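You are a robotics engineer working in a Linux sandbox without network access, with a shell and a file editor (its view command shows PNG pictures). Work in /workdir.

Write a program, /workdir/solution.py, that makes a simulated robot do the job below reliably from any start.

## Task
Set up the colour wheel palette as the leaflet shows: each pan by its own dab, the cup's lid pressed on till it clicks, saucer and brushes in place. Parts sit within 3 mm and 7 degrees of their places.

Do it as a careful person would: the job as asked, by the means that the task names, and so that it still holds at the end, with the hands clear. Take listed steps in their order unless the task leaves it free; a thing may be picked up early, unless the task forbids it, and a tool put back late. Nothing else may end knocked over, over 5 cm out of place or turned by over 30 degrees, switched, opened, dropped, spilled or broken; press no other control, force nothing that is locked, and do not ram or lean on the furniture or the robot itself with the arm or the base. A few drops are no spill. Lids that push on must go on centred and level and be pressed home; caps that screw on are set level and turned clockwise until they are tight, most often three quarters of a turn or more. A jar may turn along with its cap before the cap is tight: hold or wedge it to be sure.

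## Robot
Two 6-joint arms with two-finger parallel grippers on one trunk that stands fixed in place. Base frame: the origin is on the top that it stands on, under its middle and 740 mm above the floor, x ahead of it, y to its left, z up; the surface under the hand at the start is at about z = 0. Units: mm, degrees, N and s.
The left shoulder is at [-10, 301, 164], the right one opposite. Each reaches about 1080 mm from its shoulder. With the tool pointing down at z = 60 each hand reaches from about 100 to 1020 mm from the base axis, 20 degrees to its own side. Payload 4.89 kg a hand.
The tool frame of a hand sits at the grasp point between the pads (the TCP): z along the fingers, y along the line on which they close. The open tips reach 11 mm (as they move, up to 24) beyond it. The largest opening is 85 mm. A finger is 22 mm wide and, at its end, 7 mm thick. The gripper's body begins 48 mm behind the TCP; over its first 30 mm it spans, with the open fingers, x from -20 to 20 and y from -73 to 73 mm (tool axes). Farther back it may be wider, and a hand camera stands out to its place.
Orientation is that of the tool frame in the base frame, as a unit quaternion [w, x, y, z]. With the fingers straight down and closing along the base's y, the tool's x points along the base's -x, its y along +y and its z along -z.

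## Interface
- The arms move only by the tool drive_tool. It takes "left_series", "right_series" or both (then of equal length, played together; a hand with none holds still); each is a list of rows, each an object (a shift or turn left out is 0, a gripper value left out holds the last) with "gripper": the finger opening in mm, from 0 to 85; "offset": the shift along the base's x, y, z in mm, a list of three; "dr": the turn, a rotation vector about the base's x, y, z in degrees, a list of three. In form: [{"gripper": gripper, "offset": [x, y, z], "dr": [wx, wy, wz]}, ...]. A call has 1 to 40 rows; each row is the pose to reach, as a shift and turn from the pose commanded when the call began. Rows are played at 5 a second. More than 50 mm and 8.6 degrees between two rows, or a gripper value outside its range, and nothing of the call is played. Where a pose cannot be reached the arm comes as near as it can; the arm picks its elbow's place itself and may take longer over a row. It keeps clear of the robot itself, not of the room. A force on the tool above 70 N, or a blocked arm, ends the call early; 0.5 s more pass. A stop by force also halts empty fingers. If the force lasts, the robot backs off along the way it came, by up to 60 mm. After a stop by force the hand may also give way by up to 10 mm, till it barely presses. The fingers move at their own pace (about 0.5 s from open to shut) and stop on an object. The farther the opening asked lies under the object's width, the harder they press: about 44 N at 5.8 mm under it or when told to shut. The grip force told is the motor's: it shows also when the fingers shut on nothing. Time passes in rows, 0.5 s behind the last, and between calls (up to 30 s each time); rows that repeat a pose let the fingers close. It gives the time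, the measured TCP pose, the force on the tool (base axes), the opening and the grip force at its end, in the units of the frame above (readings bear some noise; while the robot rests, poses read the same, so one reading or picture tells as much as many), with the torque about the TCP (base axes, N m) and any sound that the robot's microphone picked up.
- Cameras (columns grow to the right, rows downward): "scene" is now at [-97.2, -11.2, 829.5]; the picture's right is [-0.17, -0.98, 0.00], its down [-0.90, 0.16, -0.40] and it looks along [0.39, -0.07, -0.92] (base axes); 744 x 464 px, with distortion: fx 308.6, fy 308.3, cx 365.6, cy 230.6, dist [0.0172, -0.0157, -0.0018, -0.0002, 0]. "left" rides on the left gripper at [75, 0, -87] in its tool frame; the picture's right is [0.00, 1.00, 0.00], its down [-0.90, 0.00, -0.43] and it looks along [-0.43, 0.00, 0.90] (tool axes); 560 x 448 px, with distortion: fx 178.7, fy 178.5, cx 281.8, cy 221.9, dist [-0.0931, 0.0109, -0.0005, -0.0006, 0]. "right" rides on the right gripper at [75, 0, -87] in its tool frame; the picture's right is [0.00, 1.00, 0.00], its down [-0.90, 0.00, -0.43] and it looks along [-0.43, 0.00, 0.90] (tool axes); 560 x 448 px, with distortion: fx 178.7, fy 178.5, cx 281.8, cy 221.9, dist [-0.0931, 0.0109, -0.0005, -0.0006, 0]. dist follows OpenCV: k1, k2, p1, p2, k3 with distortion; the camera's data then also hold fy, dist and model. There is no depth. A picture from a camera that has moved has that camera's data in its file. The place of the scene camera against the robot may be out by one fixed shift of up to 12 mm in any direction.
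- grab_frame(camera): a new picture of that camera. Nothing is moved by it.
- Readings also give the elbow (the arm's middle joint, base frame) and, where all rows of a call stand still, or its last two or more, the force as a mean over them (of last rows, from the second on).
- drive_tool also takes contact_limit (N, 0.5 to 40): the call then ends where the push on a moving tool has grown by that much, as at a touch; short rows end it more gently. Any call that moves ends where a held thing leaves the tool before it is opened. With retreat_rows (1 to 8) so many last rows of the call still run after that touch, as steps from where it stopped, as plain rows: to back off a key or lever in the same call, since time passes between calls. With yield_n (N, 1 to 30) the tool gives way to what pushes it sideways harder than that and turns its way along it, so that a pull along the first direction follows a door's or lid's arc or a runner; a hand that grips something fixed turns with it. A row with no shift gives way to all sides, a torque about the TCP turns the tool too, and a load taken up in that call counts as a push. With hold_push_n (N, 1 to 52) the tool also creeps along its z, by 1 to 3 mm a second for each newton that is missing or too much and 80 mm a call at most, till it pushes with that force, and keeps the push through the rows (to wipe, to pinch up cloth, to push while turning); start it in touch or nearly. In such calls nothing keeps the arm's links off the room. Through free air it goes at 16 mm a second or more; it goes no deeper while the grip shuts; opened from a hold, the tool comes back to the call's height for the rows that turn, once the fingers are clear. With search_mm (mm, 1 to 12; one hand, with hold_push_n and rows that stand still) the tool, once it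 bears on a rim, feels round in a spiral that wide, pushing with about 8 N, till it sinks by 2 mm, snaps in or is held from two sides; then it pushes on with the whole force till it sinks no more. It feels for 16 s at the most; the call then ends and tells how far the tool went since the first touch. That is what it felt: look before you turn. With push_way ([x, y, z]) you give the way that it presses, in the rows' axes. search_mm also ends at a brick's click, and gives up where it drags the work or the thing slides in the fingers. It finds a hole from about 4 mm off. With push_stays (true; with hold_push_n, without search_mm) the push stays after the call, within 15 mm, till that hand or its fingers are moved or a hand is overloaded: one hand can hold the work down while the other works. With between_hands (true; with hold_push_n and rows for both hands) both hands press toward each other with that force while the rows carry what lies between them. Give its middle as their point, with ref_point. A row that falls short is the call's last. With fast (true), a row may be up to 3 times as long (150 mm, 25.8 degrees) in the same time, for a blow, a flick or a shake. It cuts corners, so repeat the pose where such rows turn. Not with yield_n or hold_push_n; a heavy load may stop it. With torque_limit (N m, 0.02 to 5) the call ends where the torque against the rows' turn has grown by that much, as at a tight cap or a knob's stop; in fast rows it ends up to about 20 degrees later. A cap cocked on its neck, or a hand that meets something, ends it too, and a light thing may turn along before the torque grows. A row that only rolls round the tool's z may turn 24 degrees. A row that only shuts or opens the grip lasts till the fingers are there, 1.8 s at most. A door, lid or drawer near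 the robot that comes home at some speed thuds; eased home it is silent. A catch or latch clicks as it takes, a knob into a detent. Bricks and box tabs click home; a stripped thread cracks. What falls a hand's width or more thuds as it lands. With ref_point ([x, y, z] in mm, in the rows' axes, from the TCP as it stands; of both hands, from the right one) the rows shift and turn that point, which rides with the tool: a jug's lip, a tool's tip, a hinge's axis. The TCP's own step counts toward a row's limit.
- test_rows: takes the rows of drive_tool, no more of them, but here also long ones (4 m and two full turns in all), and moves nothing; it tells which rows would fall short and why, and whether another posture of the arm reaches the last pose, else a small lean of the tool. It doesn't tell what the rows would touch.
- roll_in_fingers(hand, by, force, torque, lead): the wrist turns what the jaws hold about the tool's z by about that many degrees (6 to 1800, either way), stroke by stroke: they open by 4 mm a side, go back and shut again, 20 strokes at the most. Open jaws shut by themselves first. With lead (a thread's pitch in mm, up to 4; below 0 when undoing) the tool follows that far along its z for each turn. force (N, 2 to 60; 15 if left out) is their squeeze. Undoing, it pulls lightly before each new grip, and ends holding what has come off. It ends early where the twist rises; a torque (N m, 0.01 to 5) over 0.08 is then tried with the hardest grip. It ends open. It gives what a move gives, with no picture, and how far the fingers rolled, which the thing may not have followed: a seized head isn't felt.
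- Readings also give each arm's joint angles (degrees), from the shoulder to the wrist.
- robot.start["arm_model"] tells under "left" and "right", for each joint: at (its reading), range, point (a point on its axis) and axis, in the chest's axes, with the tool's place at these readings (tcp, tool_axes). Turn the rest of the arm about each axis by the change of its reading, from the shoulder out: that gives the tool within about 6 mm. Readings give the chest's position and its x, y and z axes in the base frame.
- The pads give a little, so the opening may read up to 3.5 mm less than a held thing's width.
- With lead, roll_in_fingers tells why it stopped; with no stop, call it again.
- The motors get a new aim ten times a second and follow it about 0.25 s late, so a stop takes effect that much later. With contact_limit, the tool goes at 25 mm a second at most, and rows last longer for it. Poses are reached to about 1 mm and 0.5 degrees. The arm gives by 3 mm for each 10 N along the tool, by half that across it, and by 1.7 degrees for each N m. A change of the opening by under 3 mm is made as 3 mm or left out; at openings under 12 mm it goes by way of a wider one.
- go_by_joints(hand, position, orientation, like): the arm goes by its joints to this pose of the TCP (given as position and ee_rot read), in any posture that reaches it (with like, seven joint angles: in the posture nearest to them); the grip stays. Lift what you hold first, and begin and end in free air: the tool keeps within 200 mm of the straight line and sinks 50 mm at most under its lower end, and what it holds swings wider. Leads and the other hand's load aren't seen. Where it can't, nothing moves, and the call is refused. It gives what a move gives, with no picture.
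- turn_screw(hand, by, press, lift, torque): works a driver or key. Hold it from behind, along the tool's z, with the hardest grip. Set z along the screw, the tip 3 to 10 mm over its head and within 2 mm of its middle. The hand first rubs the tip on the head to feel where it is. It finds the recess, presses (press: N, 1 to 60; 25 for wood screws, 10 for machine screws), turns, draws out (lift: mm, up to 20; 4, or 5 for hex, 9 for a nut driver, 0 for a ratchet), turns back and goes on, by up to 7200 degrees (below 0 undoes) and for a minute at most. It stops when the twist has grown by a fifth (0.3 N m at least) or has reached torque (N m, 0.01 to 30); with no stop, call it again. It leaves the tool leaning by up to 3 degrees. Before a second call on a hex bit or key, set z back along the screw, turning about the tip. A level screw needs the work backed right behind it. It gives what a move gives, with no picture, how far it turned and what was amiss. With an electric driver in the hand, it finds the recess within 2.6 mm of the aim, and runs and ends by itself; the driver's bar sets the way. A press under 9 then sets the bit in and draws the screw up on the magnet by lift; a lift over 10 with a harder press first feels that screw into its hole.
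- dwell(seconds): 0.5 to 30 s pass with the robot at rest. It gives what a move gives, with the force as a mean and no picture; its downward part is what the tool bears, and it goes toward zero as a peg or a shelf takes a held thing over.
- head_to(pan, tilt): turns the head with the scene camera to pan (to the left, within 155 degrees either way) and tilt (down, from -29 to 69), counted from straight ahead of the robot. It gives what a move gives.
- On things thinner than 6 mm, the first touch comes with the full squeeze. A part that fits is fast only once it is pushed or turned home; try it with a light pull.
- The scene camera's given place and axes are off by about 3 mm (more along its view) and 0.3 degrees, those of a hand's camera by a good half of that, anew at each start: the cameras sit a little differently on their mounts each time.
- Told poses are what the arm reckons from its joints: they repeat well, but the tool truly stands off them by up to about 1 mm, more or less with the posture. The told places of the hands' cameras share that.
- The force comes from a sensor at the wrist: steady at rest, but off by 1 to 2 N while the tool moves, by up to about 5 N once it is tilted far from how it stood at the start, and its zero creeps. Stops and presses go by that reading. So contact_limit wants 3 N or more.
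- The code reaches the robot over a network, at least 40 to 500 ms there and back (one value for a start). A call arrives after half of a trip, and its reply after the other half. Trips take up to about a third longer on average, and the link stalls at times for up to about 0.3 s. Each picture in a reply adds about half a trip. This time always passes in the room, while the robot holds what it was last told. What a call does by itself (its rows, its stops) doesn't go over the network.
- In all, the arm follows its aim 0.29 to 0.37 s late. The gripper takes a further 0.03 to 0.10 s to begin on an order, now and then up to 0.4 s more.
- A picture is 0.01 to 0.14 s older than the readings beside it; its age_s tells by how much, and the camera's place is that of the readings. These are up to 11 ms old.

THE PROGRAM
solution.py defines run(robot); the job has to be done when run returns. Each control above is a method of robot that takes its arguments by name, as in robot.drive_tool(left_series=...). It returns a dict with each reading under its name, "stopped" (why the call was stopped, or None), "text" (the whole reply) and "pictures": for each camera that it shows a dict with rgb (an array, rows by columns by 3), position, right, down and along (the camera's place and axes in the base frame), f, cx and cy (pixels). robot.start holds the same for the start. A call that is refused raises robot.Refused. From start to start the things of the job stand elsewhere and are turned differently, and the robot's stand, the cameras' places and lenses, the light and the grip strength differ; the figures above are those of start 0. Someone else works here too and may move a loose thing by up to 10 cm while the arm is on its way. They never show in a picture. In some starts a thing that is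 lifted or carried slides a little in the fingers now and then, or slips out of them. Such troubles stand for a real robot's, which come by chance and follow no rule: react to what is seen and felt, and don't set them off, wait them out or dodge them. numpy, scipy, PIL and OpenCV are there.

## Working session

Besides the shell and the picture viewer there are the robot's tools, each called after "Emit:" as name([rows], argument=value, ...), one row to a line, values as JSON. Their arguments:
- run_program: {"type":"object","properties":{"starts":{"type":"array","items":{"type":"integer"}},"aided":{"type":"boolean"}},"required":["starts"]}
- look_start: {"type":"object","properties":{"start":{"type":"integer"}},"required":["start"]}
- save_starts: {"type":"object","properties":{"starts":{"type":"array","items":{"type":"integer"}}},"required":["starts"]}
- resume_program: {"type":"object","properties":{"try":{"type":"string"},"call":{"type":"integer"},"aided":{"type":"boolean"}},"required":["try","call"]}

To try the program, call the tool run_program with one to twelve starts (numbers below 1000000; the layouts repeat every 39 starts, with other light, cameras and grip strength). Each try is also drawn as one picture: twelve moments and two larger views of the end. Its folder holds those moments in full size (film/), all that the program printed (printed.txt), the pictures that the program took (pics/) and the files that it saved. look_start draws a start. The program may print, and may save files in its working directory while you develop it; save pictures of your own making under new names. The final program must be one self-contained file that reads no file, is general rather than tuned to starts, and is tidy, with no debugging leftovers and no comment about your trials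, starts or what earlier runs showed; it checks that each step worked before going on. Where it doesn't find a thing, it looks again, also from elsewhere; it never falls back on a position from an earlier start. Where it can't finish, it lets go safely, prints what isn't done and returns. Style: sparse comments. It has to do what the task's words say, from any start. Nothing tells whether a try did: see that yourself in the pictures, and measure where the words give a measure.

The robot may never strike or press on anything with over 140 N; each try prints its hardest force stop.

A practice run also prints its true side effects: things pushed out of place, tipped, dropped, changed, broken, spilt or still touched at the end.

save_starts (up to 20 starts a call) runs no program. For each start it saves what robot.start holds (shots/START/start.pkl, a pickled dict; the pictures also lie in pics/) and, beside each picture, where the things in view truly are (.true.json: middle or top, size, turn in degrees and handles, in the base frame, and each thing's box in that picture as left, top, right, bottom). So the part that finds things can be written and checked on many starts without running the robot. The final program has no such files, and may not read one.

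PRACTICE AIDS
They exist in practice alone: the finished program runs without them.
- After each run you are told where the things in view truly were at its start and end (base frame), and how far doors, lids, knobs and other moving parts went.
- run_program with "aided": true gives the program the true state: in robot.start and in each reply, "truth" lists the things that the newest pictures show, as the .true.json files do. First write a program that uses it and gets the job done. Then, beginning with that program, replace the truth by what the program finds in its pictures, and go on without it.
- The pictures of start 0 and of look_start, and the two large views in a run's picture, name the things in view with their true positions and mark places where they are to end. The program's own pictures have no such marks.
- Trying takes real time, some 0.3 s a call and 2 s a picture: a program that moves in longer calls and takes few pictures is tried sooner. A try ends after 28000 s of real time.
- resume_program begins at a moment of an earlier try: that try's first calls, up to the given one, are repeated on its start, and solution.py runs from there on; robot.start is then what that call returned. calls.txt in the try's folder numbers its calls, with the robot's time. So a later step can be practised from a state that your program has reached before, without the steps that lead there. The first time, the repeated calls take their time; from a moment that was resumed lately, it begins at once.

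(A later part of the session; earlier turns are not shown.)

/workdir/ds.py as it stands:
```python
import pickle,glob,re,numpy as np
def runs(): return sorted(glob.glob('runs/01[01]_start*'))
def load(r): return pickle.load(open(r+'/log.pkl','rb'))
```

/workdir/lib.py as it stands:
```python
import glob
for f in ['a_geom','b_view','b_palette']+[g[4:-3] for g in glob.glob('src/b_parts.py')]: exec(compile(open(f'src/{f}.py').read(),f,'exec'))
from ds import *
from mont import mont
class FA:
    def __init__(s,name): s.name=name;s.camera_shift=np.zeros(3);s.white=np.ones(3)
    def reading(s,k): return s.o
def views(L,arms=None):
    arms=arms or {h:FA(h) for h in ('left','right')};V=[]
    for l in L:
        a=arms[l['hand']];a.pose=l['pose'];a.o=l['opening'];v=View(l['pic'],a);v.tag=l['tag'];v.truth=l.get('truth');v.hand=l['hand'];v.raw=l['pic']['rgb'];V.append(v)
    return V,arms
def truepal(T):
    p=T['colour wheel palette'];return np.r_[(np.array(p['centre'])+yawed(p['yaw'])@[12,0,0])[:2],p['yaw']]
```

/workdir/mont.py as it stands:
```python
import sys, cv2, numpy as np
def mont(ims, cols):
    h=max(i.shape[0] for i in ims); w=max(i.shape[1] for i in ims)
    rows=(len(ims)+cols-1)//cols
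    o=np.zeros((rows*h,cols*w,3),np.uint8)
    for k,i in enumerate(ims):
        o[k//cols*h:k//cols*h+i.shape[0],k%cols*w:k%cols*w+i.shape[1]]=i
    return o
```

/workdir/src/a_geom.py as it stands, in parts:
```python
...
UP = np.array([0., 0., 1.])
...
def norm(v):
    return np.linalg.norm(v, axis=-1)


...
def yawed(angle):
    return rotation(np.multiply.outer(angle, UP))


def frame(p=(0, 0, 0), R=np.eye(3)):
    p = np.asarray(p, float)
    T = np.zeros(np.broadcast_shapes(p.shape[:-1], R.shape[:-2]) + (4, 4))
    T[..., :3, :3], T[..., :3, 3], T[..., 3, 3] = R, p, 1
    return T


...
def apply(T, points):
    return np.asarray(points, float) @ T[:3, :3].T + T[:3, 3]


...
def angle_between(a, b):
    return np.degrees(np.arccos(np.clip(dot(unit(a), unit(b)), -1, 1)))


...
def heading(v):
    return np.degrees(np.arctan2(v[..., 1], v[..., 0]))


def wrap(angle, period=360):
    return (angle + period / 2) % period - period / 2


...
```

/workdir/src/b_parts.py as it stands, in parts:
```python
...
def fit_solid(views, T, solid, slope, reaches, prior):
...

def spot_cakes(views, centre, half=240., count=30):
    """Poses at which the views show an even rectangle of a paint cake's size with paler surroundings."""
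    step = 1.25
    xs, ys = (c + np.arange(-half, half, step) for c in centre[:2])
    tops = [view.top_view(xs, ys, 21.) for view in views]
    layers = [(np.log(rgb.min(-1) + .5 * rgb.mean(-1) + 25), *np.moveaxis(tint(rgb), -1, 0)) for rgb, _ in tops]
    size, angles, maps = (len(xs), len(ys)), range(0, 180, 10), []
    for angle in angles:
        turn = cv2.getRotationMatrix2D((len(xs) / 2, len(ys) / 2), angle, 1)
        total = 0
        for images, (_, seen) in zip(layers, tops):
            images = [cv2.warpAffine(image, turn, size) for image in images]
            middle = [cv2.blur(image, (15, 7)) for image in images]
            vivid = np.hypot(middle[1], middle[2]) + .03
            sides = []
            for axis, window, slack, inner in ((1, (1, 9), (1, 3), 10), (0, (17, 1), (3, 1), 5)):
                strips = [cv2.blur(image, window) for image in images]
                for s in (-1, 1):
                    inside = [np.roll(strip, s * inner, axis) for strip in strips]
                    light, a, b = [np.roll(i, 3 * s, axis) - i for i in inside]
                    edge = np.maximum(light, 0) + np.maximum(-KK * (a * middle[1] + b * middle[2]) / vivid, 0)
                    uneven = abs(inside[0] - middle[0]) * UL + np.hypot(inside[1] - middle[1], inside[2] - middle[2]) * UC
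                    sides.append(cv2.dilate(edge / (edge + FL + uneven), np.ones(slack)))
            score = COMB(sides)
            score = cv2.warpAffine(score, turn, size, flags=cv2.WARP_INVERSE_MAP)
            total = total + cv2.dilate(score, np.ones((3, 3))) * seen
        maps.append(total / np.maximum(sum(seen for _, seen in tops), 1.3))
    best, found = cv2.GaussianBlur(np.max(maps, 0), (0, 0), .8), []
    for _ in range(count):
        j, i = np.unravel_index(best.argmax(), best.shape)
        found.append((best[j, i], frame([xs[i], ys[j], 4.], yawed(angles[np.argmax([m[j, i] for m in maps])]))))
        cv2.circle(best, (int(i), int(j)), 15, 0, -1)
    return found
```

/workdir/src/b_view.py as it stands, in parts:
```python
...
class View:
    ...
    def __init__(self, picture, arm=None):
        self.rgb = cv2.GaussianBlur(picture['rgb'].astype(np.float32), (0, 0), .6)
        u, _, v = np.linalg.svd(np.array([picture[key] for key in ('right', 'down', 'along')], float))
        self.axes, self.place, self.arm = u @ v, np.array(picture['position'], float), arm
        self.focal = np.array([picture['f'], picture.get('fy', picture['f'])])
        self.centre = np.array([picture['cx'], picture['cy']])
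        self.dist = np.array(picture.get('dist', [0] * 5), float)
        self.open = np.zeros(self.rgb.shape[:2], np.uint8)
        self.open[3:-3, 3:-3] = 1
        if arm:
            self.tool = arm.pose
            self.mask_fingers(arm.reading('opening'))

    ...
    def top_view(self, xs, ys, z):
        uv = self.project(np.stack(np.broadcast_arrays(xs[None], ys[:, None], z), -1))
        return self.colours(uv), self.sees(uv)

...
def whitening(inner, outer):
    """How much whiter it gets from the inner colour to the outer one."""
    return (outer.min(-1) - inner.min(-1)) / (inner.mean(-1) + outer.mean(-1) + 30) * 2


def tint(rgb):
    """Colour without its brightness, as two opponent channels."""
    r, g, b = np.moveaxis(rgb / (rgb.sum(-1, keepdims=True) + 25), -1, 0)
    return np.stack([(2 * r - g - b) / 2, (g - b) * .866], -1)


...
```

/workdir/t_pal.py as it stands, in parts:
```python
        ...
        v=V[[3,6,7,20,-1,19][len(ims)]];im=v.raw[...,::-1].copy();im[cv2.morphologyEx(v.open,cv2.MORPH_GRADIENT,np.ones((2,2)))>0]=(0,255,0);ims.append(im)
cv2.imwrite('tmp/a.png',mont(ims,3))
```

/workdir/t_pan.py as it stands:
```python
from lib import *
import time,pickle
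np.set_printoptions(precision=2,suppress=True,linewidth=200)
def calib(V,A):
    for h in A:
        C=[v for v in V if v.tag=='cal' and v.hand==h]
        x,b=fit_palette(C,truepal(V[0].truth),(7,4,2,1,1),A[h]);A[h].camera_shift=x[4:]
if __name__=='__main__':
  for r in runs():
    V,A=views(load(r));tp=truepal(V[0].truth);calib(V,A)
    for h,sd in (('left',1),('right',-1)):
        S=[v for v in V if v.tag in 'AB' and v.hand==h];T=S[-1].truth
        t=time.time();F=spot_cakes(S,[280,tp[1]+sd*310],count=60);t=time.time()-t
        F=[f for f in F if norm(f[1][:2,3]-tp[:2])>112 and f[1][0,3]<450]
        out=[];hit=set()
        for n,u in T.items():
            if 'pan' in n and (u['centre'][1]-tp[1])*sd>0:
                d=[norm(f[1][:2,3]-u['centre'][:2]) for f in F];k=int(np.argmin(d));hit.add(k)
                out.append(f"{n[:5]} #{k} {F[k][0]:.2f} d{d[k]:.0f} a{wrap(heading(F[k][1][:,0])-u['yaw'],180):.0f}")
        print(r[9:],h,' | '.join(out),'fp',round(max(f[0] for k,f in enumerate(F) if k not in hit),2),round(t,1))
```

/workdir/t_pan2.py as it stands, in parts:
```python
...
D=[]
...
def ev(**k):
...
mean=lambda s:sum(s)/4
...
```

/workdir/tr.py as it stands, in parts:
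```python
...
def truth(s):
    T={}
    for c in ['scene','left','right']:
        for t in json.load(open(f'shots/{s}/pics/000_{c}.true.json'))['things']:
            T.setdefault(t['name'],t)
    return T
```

```bash
cd /workdir; cat > t_pan3.py <<'E'
from t_pan2 import *
for a,b in dict(KK=1.5,UL=.5,UC=2,FL=.04,COMB=geo).items(): setattr(lib,a,b)
ims=[]
for r,S,tp,sd,T in [D[2],D[11],D[14]]:
    F=spot_cakes(S,[290,tp[1]+sd*310],170,count=20)
    xs=np.arange(120,460,.75);ys=xs-290+tp[1]+sd*310
    for v in S:
        im=v.top_view(xs,ys,21.)[0][...,::-1].astype(np.uint8).copy()
        for s,P in F:
            q=((apply(P,CAKE[[0,2,6,4]])[:,:2]-[xs[0],ys[0]])/.75).astype(np.int32);cv2.polylines(im,[q],True,(0,0,255));cv2.putText(im,'%.2f'%s,tuple(map(int,q[0])),0,.4,(255,255,255))
        ims.append(im)
cv2.imwrite('tmp/a.png',mont(ims[0::2]+ims[1::2],3))
E
python3 t_pan3.py
```

```text
(no output)
```

View /workdir/tmp/a.png

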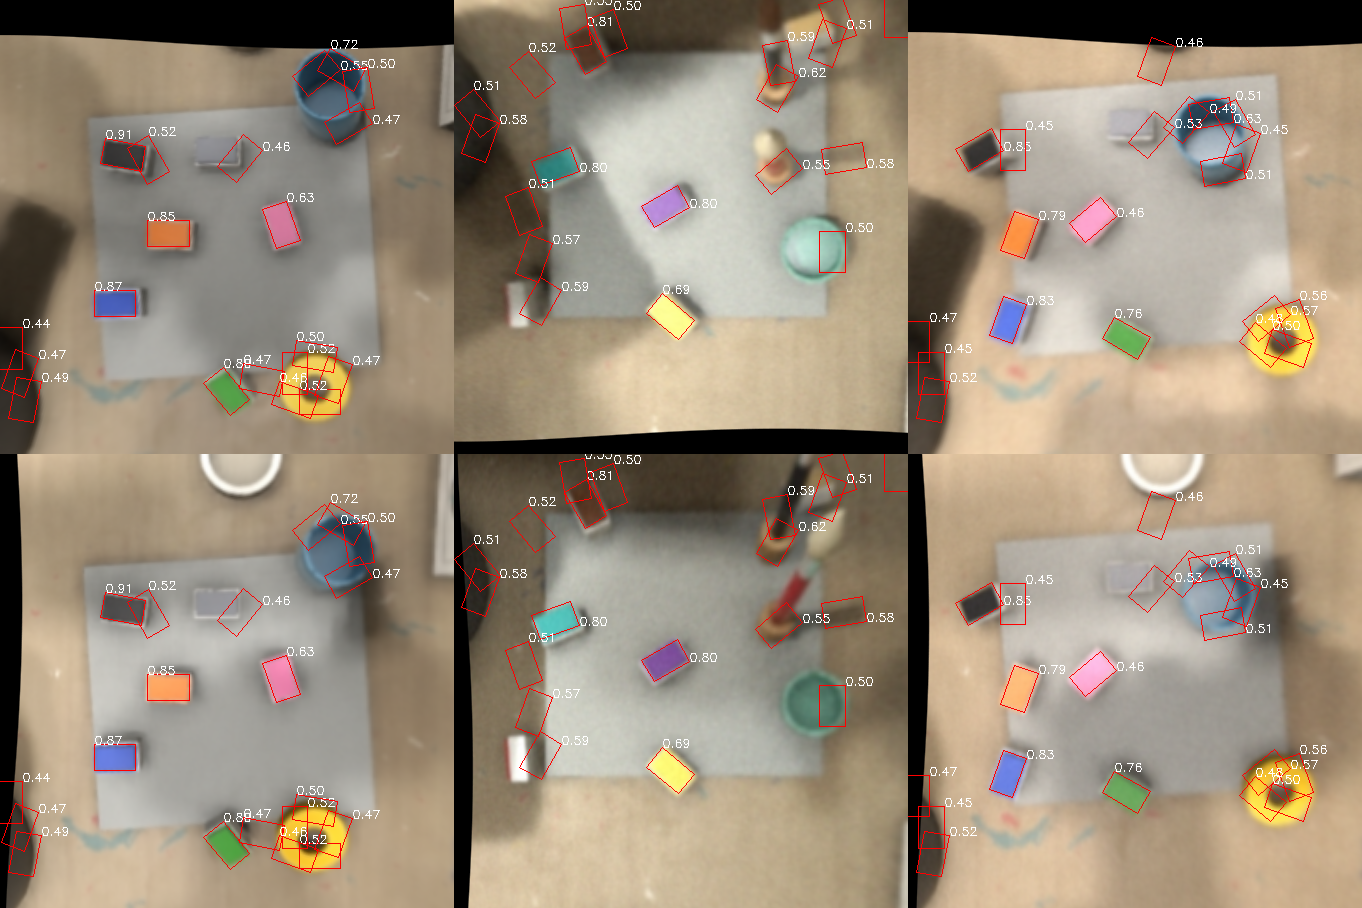

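```bash
cd /workdir; python3 - <<'E'
s=open('src/b_parts.py').read()
a=s.index("def spot_cakes(")
s=s[:a]+'''def spot_cakes(views, centre, half=240., count=30):
    """Poses at which the views show an even rectangle of a pan's size with sharp, straight sides."""
    step = 1.25
    xs, ys = (c + np.arange(-half, half, step) for c in centre[:2])
    tops = [view.top_view(xs, ys, 21.) for view in views]
    layers = [np.dstack([np.log(rgb.mean(-1) + 20), KK * tint(rgb)]).astype(np.float32) for rgb, _ in tops]
    size, angles, maps = (len(xs), len(ys)), range(0, 180, 10), []

    def size_of(image):
        return np.sqrt(cv2.transform(image * image, np.ones((1, 3))))

    for angle in angles:
        turn = cv2.getRotationMatrix2D((len(xs) / 2, len(ys) / 2), angle, 1)
        total = 0
        for image, (_, seen) in zip(layers, tops):
            image = cv2.warpAffine(image, turn, size)
            kernel = np.array([[-.5, 0, 1, 0, -.5]])
            bends = [cv2.filter2D(cv2.blur(image, (1, 3)), -1, kernel), cv2.filter2D(cv2.blur(image, (3, 1)), -1, kernel.T)]
            busy = size_of(bends[0]) + size_of(bends[1])
            inside = cv2.blur(busy, (15, 5)) * UL + FL
            sides = []
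            for bend, axis, window, slack, offset in ((bends[0], 1, (1, 11), (1, SL), 13), (bends[1], 0, (19, 1), (SL, 1), 8)):
                line = cv2.dilate(size_of(cv2.blur(bend, window)), np.ones(slack))
                clutter = cv2.dilate(cv2.blur(busy, window), np.ones(slack))
                sides += [np.roll(line, s, axis) / (np.roll(clutter, s, axis) + inside) for s in (-offset, offset)]
            score = cv2.warpAffine(COMB(sides), turn, size, flags=cv2.WARP_INVERSE_MAP)
            total = total + cv2.dilate(score, np.ones((3, 3))) * seen
        maps.append(total / np.maximum(sum(seen for _, seen in tops), 1.3))
    best, found = cv2.GaussianBlur(np.max(maps, 0), (0, 0), .8), []
    for _ in range(count):
        j, i = np.unravel_index(best.argmax(), best.shape)
        found.append((best[j, i], frame([xs[i], ys[j], 4.], yawed(angles[np.argmax([m[j, i] for m in maps])]))))
        cv2.circle(best, (int(i), int(j)), 17, 0, -1)
    return found
'''
open('src/b_parts.py','w').write(s)
s=open('src/b_view.py').read()
s=s.replace("(0, 0), .6)","(0, 0), .45)")
open('src/b_view.py','w').write(s)
E
cat > t_pan4.py <<'E'
from t_pan2 import *
ev(KK=2,UL=1,FL=.01,SL=3,COMB=geo)
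ev(UL=2)
ev(UL=1,FL=.003)
ev(KK=4,FL=.01)
ev(COMB=mean)
ev(COMB=low3)
E
python3 t_pan4.py
```

```text
{'grey ': ([5, 5, 6], 0.6), 'beige': ([5, 5, 99], 0.0)} [0.52 0.72] 4
{'blue ': ([3, 5, 6], 0.45), 'orang': ([3, 4, 6], 0.58), 'beige': ([5, 5, 99], 0.0)} [0.46 0.66] 4
{'orang': ([3, 4, 6], 0.7), 'beige': ([5, 5, 99], 0.0)} [0.56 0.75] 4
{'grey ': ([5, 5, 6], 0.57), 'beige': ([5, 5, 99], 0.0)} [0.51 0.7 ] 4
{'blue ': ([3, 5, 7], 0.53), 'grey ': ([6, 6, 6], 0.59), 'beige': ([5, 5, 99], 0.0)} [0.59 0.71] 4
{'grey ': ([5, 6, 6], 0.53), 'beige': ([5, 5, 99], 0.0)} [0.51 0.67] 4
```

```bash
cd /workdir; python3 - <<'E'
s=open('src/b_parts.py').read()
s=s.replace("KK * tint","2.5 * tint").replace("* UL + FL","* 1.3 + .006").replace("(1, SL)","(1, 3)").replace("(SL, 1)","(3, 1)")
s=s.replace("COMB(sides)","np.prod(np.array(sides) + .1, 0) ** .25 - .1")
s=s.replace('''def spot_cakes(''','''def fading(colour, light):
    """Rates steps away from a colour: by the loss of its tint and, weighted by light, by whitening."""
    hue = tint(np.array(colour, float))
    hue = hue / (norm(hue) + .05)
    return lambda inner, outer: light * whitening(inner, outer) + KT * (tint(inner) - tint(outer)) @ hue


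def spot_cakes(''')
open('src/b_parts.py','w').write(s)
E
cat > t_fit.py <<'E'
import lib,sys
from t_pan import *
rng=np.random.default_rng(0)
D=[]
for r in runs():
    V,A=views(load(r));calib(V,A)
    for v in V:
        if v.tag.startswith('near') and 'pan' in v.tag:
            n=v.tag[5:];u=v.truth[n];S=[w for w in V if w.hand==v.hand and w.tag in ('A','B','hover '+n,'near '+n)]
            if u['tilt']<60 and all(w.truth.get(n,u)==u for w in S): D.append((r,n,u,S))
def tilt(T): return angle_between(T[:3,2],UP)
def prior(T): return np.r_[(apply(T,[0,0,8])[2]-13)/8,T[:2,2]*57/PT]
def ev(sel,reaches=(4,3,2,1,1),show=0,**k):
    for a,b in k.items(): setattr(lib,a,b);globals()[a]=b
    E=[];t=time.time();rng=np.random.default_rng(0)
    for r,n,u,S in D:
        T=frame(np.r_[u['centre'][:2]+rng.normal(size=2)*1.5,4],yawed(u['yaw']+rng.normal()*5))
        T,b=fit_solid([S[i] for i in sel],T,lib.CAKE,fading(PAINTS[n.split()[0]][1],LW),reaches,prior)
        E.append(np.r_[apply(T,[0,0,8])-u['centre'],wrap(heading(T[:,0])-u['yaw'],180),tilt(T)-u['tilt'],u['tilt'],min(x.mean() if len(x) else 0 for x in b)])
    E=np.array(E);f=E[:,5]==0
    print(sel,k,round(time.time()-t,1),'mean',E[:,:3].mean(0),'flat p50/95/100',*np.percentile(abs(E[f,:5]),[50,95,100],0).round(1),'tilted',*np.percentile(abs(E[~f,:5]),[50,100],0).round(1))
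    if show:
        for e,d in zip(E,D):
            if abs(e[:3]).max()>3 or abs(e[4])>7: print('   ',d[0][9:],d[1],e)
    return E
if __name__=='__main__':
    print(len(D))
    ev([0,1],KT=2,LW=1,PT=40)
    ev([0,1,2]);ev([0,1,2,3],show=1);ev([2,3]);ev([0,2,3]);ev([2])
E
python3 t_fit.py
```

```text
160
[0, 1] {'KT': 2, 'LW': 1, 'PT': 40} 4.1 mean [-0.29  0.23 -2.28] flat p50/95/100 [0.9 0.9 2.4 0.5 5.4] [ 3.5  3.   6.   3.8 19.5] [ 7.7  4.8 11.5 13.7 32.1] tilted [0.8 0.6 2.7 0.7 2.2] [ 6.9  6.2  5.9 10.4 16.6]
[0, 1, 2] {} 5.8 mean [-0.18  0.33 -2.18] flat p50/95/100 [0.7 0.7 2.4 0.5 4.7] [ 2.4  3.4  4.   2.  20.6] [ 3.7  6.  11.1  7.9 29.7] tilted [0.9 0.7 2.2 0.4 2.2] [ 4.3  4.7  4.5 17.4 24.4]
[0, 1, 2, 3] {} 7.8 mean [-0.06  0.34 -2.03] flat p50/95/100 [0.7 0.8 2.3 0.4 4.2] [ 2.3  2.2  3.5  1.4 15.8] [ 4.6  4.7  4.2  2.3 28.7] tilted [0.9 0.8 1.9 0.4 1.9] [ 7.4  4.3  3.9  4.4 27.5]
    start35 orange paint pan [ 0.82 -2.17 -3.36  0.66  9.95  0.    0.66]
    start35 pink paint pan [-0.22  0.43 -1.6  -1.05  7.44  0.    0.51]
    start35 grey paint pan [ 1.22  0.15 -3.02  0.13  4.47  0.    0.36]
    start35 yellow paint pan [ 0.87 -0.48 -3.21  0.35  1.67  0.    0.66]
    start35 beige paint pan [ -0.19  -2.84   0.83  -1.04 -10.33  11.     0.36]
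    start7 brown paint pan [ 1.57  0.78 -3.24  0.94  5.83  0.    0.56]
    start0 orange paint pan [ 4.86  2.68  0.19  4.3  -1.96 18.    0.24]
    start0 grey paint pan [ 0.7   0.87  3.55  0.98 21.45  0.    0.15]
    start0 brown paint pan [-0.75  0.66 -1.52 -1.33  7.6   0.    0.59]
    start10 black paint pan [-1.04 -1.28 -3.02  0.1   2.43  0.    0.75]
    start10 beige paint pan [ 3.12 -0.41 -3.65  0.49 28.72  0.    0.23]
    start12 blue paint pan [-1.34 -0.17 -3.23 -0.11  0.84  0.    0.77]
    start12 orange paint pan [-0.75 -0.13 -3.17 -0.87  1.81  0.    0.69]
    start12 green paint pan [-1.52 -0.28 -3.28 -0.43 -4.89 21.    0.74]
    start12 pink paint pan [ 0.49 -0.14 -3.63 -0.85  7.83  0.    0.55]
    start12 grey paint pan [ 0.   -1.07 -2.04 -0.26  7.29  0.    0.5 ]
    start12 brown paint pan [-4.11 -1.25  0.82 -0.25 20.92  0.    0.28]
    start12 yellow paint pan [ 1.19 -0.79 -2.1  -0.67  9.61  0.    0.6 ]
    start12 purple paint pan [ 0.42  0.41 -3.36 -0.33  2.95  0.    0.81]
    start12 beige paint pan [ 3.55  2.15 -2.86 -0.21 24.19  0.    0.5 ]
    start19 grey paint pan [-0.96 -2.16 -3.36 -0.48  6.15  0.    0.56]
    start19 yellow paint pan [ 0.46  0.64 -3.35 -0.8   4.97  0.    0.61]
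    start19 beige paint pan [-0.83  4.33  0.28  0.17 15.53 24.    0.3 ]
    start20 blue paint pan [-0.52 -0.14 -3.23 -0.16  3.46  0.    0.69]
    start20 orange paint pan [-0.96 -0.52 -1.92  0.1   7.41  0.    0.65]
    start20 green paint pan [ 0.12  4.67 -0.15 -0.69  9.7   0.    0.27]
    start20 pink paint pan [ 0.45 -0.29 -3.18 -0.7   6.39  0.    0.42]
    start20 red paint pan [ 1.93  1.92 -4.21  0.72 15.91  0.    0.38]
    start20 teal paint pan [-0.33  0.06 -3.19  0.32  3.45  0.    0.68]
    start20 yellow paint pan [ -0.46  -0.76  -0.17   0.09 -27.54  30.     0.29]
    start20 purple paint pan [-1.29  0.08 -3.2   0.27  5.86  0.    0.64]
    start23 orange paint pan [ 1.33 -3.81 -2.86 -0.09  2.71  0.    0.38]
    start23 black paint pan [ 3.74  1.95  1.57 -0.39  9.61 14.    0.24]
    start23 green paint pan [-1.76  1.73 -2.83  0.15  8.56  0.    0.72]
    start23 pink paint pan [-1.05  1.33 -3.13 -1.05  5.87  0.    0.42]
    start23 grey paint pan [ 1.02  0.99 -3.67  0.37  5.89  0.    0.3 ]
    start27 grey paint pan [ 0.41  1.18 -3.29  0.19  7.59  0.    0.55]
    start27 beige paint pan [-0.01 -3.88  1.11  1.52 -4.67 18.    0.27]
    start29 blue paint pan [-7.45 -0.27 -2.48  4.37  0.16 26.    0.56]
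    start29 orange paint pan [ 0.08  0.57 -2.36 -0.54  7.51  0.    0.72]
    start29 green paint pan [ 1.09  2.2  -3.06 -0.44  7.24  0.    0.6 ]
    start29 grey paint pan [ 1.78  1.73 -3.78 -0.42  4.15  0.    0.45]
    start32 blue paint pan [-2.83  0.68 -3.94  0.21 -0.04 17.    0.68]
    start32 pink paint pan [ 1.68  1.2  -1.29 -0.08 19.15  0.    0.49]
    start32 grey paint pan [ 4.59  2.55 -3.51 -0.78 14.28  0.    0.36]
    start32 teal paint pan [-0.3  -0.49 -3.1   0.1  -1.96 16.    0.64]
    start6 orange paint pan [-0.6   2.02 -1.74 -0.81  9.79  0.    0.72]
    start6 green paint pan [-2.3   1.79 -1.72  0.3  11.09  0.    0.69]
    start6 grey paint pan [ 0.16  2.58 -1.31  0.51  8.54  0.    0.46]
    start6 purple paint pan [ 1.45  1.18 -2.93  0.29  8.04  0.    0.75]
    start8 black paint pan [ 0.13  2.8  -0.76 -2.34 12.46  0.    0.4 ]
    start8 red paint pan [ 0.95  0.53 -1.76  0.27  7.07  0.    0.74]
    start8 teal paint pan [-0.52  0.85 -1.17 -1.76  7.42  0.    0.49]
    start8 yellow paint pan [ 2.4  -0.08 -3.09 -0.39  6.32  0.    0.55]
    start9 green paint pan [-2.2   1.46 -1.16  0.25  9.78  0.    0.6 ]
    start9 pink paint pan [ 0.77 -0.74 -1.17 -0.09 18.01  0.    0.32]
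    start9 grey paint pan [-0.65  0.93 -3.85 -0.96  8.72  0.    0.33]
    start9 yellow paint pan [ 1.4  -0.55 -1.65  0.31  9.44  0.    0.58]
    start9 purple paint pan [ 0.8   1.02 -2.04 -0.31  7.55  0.    0.72]
[2, 3] {} 4.3 mean [ 0.15  0.41 -1.75] flat p50/95/100 [0.8 1.  2.6 0.6 5.9] [ 2.9  3.4  5.4  2.2 22.8] [ 4.1  4.6  8.7  6.3 33.9] tilted [1.3 0.9 2.  0.6 2.6] [ 7.   7.6  7.8 11.8 21. ]
[0, 2, 3] {} 5.8 mean [ 0.03  0.36 -1.97] flat p50/95/100 [0.7 0.9 2.3 0.5 4.6] [ 2.6  2.4  3.9  1.6 18.6] [ 4.6  4.4  5.   6.4 30.4] tilted [1.2 0.8 1.9 0.5 1.9] [ 7.1  4.4  4.   4.6 28.2]
[2] {} 2.4 mean [ 0.03  0.26 -2.24] flat p50/95/100 [1.  1.3 3.2 0.8 7.7] [ 3.5  3.6  6.3  4.  25.6] [ 5.3  6.8  9.8 10.8 33.6] tilted [1.4 1.2 2.6 0.7 3.6] [ 5.4  8.6  8.5  9.4 20.6]
```

```bash
cd /workdir; ls; ls src runs | head -80; wc -l src/*.py; cat src/a_geom.py
```

```text
an_reach.py
base.py
cam.py
ds.py
fit0.py
fit_reach.py
fit_reach2.py
kin0.py
lib.py
mont.py
pics
runs
shots
solution.py
src
start0
t_feas.py
t_feas2.py
t_fit.py
t_pal.py
t_pan.py
t_pan2.py
t_pan3.py
t_pan4.py
tmp
tr.py
v1.py
v2.py
runs:
003_start4
004_start0
005_start1
006_start1
007_start1
008_start3
009_start0
010_start35
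010_start7
011_start0
011_start10
011_start12
011_start19
011_start20
011_start23
011_start27
011_start29
011_start32
011_start6
011_start8
011_start9

src:
a_geom.py
b_palette.py
b_parts.py
b_view.py
c_arm.py
x_collect.py
  149 src/a_geom.py
   68 src/b_palette.py
   83 src/b_parts.py
  125 src/b_view.py
  182 src/c_arm.py
   82 src/x_collect.py
  689 total
"""Sets up the colour wheel palette: twelve pans, the cup with its lid, the saucer and two brushes."""
import cv2
import numpy as np
from scipy.optimize import least_squares
from scipy.spatial.transform import Rotation

UP = np.array([0., 0., 1.])
DOWN = np.diag([-1., 1., -1.])


# ---------------------------------------------------------------- geometry

def norm(v):
    return np.linalg.norm(v, axis=-1)


def unit(v):
    return v / np.maximum(norm(v), 1e-9)[..., None]


def dot(a, b):
    return (a * b).sum(-1)


def rotation(v):
    return Rotation.from_rotvec(np.array(v, float), degrees=True).as_matrix()


def rotvec(R):
    return Rotation.from_matrix(R).as_rotvec(degrees=True)


def yawed(angle):
    return rotation(np.multiply.outer(angle, UP))


def frame(p=(0, 0, 0), R=np.eye(3)):
    p = np.asarray(p, float)
    T = np.zeros(np.broadcast_shapes(p.shape[:-1], R.shape[:-2]) + (4, 4))
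    T[..., :3, :3], T[..., :3, 3], T[..., 3, 3] = R, p, 1
    return T


def inverse(T):
    return np.linalg.inv(T)


def apply(T, points):
    return np.asarray(points, float) @ T[:3, :3].T + T[:3, 3]


def shifted(T, by):
    return frame(T[..., :3, 3] + by, T[..., :3, :3])


def angle_between(a, b):
    return np.degrees(np.arccos(np.clip(dot(unit(a), unit(b)), -1, 1)))


def swing(a, b):
    """Rotation vector of the shortest turn from direction a to direction b."""
    return unit(np.cross(a, b)) * angle_between(a, b)


def heading(v):
    return np.degrees(np.arctan2(v[..., 1], v[..., 0]))


def wrap(angle, period=360):
    return (angle + period / 2) % period - period / 2


def tool_pose(q):
    """Pose from (x, y, z, yaw, lean about x, lean about y); all zero angles point straight down."""
    q = np.asarray(q, float)
    lean = rotation(q[..., [4, 5, 5]] * [1, 1, 0])
    return frame(q[..., :3], lean @ yawed(q[..., 3]) @ DOWN)


def ring(radius, z=0., count=24):
    a = np.arange(count) * 2 * np.pi / count
    return np.c_[radius * np.cos(a), radius * np.sin(a), np.full(count, float(z))]


# ---------------------------------------------------------------- robot model

def fingertip(width):
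    """How far the fingertips reach beyond the TCP at this opening."""
    return np.sqrt(57.15 ** 2 - (width / 2 - 5) ** 2) - 32.6


def hand_balls(width):
    """The hand with its camera as balls (x, y, z, radius) in the tool frame."""
    tip, half = fingertip(width), width / 2
    balls = [(0, 0, -76, 28), (0, 0, -115, 42), (0, 0, -158, 45), (0, 0, -200, 45), (76, 0, -108, 26)]
    for s in (-1, 1):
        balls += [(x, s * (half + 3.5), tip - back, 4.2) for x in (-7.5, 0, 7.5) for back in (3.5, 14)]
        balls += [(0, s * (half + 8), tip - 27, 11), (0, s * (half + 18), tip - 48, 17), (0, s * 50, -72, 21)]
    return np.array(balls, float)


def segment_distance(p, a, b):
    t = np.clip(dot(p - a, b - a) / dot(b - a, b - a), 0, 1)
    return norm(p - a - t[..., None] * (b - a))


def block(at, top, radius=0., half=(0., 0.), yaw=0.):
    """An upright obstacle whose footprint is a rectangle grown by radius."""
    return (at[0], at[1], np.cos(np.radians(yaw)), np.sin(np.radians(yaw)), half[0], half[1], radius, top)


def block_distance(p, blocks):
    x, y, c, s, hx, hy, radius, top = np.array(blocks, np.float32).T
    p = p.astype(np.float32)
    dx, dy, dz = p[..., :1] - x, p[..., 1:2] - y, p[..., 2:] - top
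    u, v = abs(dx * c + dy * s) - hx, abs(dy * c - dx * s) - hy
    side = np.hypot(np.maximum(u, 0), np.maximum(v, 0)) + np.minimum(np.maximum(u, v), 0) - radius
    return (np.hypot(np.maximum(side, 0), np.maximum(dz, 0)) + np.minimum(np.maximum(side, dz), 0)).min(-1)


class Posture:
    """Where the links of one arm (side 1 left, -1 right) are for an array of tool poses."""

    def __init__(self, side, T):
        x, y, z, p = (T[:, :3, k] for k in range(4))
        base = np.array([60., 420. * side, 164.])
        flange = p - 242 * z
        span = norm((flange - base)[:, :2])
        self.pan = heading(flange - base) + side * np.degrees(np.arcsin(np.minimum(134 / span, 1)))
        out = yawed(self.pan)[:, :, 0]
        inward = side * np.cross(out, UP)
        axis = unit(side * np.cross(inward, z))
        wrist = flange - 100 * axis
        reach, height = dot(wrist - base, out), wrist[:, 2] - base[2]
        bend = np.arccos(np.clip((reach ** 2 + height ** 2 - 425 ** 2 - 392 ** 2) / (2 * 425 * 392), -1, 1))
        lift = np.arctan2(reach, height) - np.arctan2(392 * np.sin(bend), 425 + 392 * np.cos(bend))
        elbow = base + 425 * (np.sin(lift)[:, None] * out + np.cos(lift)[:, None] * UP)
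        self.roll = np.degrees(np.arctan2(dot(y, axis), -dot(x, axis)))
        self.room = 6 * np.min([172 - abs(self.roll), 163 - np.degrees(bend), np.degrees(bend) - 10,
                                (span - 140) / 6, 70 - abs(angle_between(z, inward) - 90)], 0)
        fore = wrist - 127 * inward
        self.wrist = np.stack([flange, flange + 35 * axis, wrist], 1)
        self.forearm = np.stack([wrist - 64 * inward] + [fore + t * (elbow - fore) for t in (0, .2, .4, .6, .8)], 1)
        self.bars = [(base + 60 * inward, base + 150 * inward, 63), (base + 137 * inward, elbow + 137 * inward, 88)]


STAND = [block((60, y), top, radius) for y in (-420, 420) for top, radius in ((76, 103), (217, 85))]
STAND += [block((0, 0), 52, 55), block((0, 0), 170, 28)]
MAST = np.array([[10., 0, 100], [-100., 0, 830]])
```

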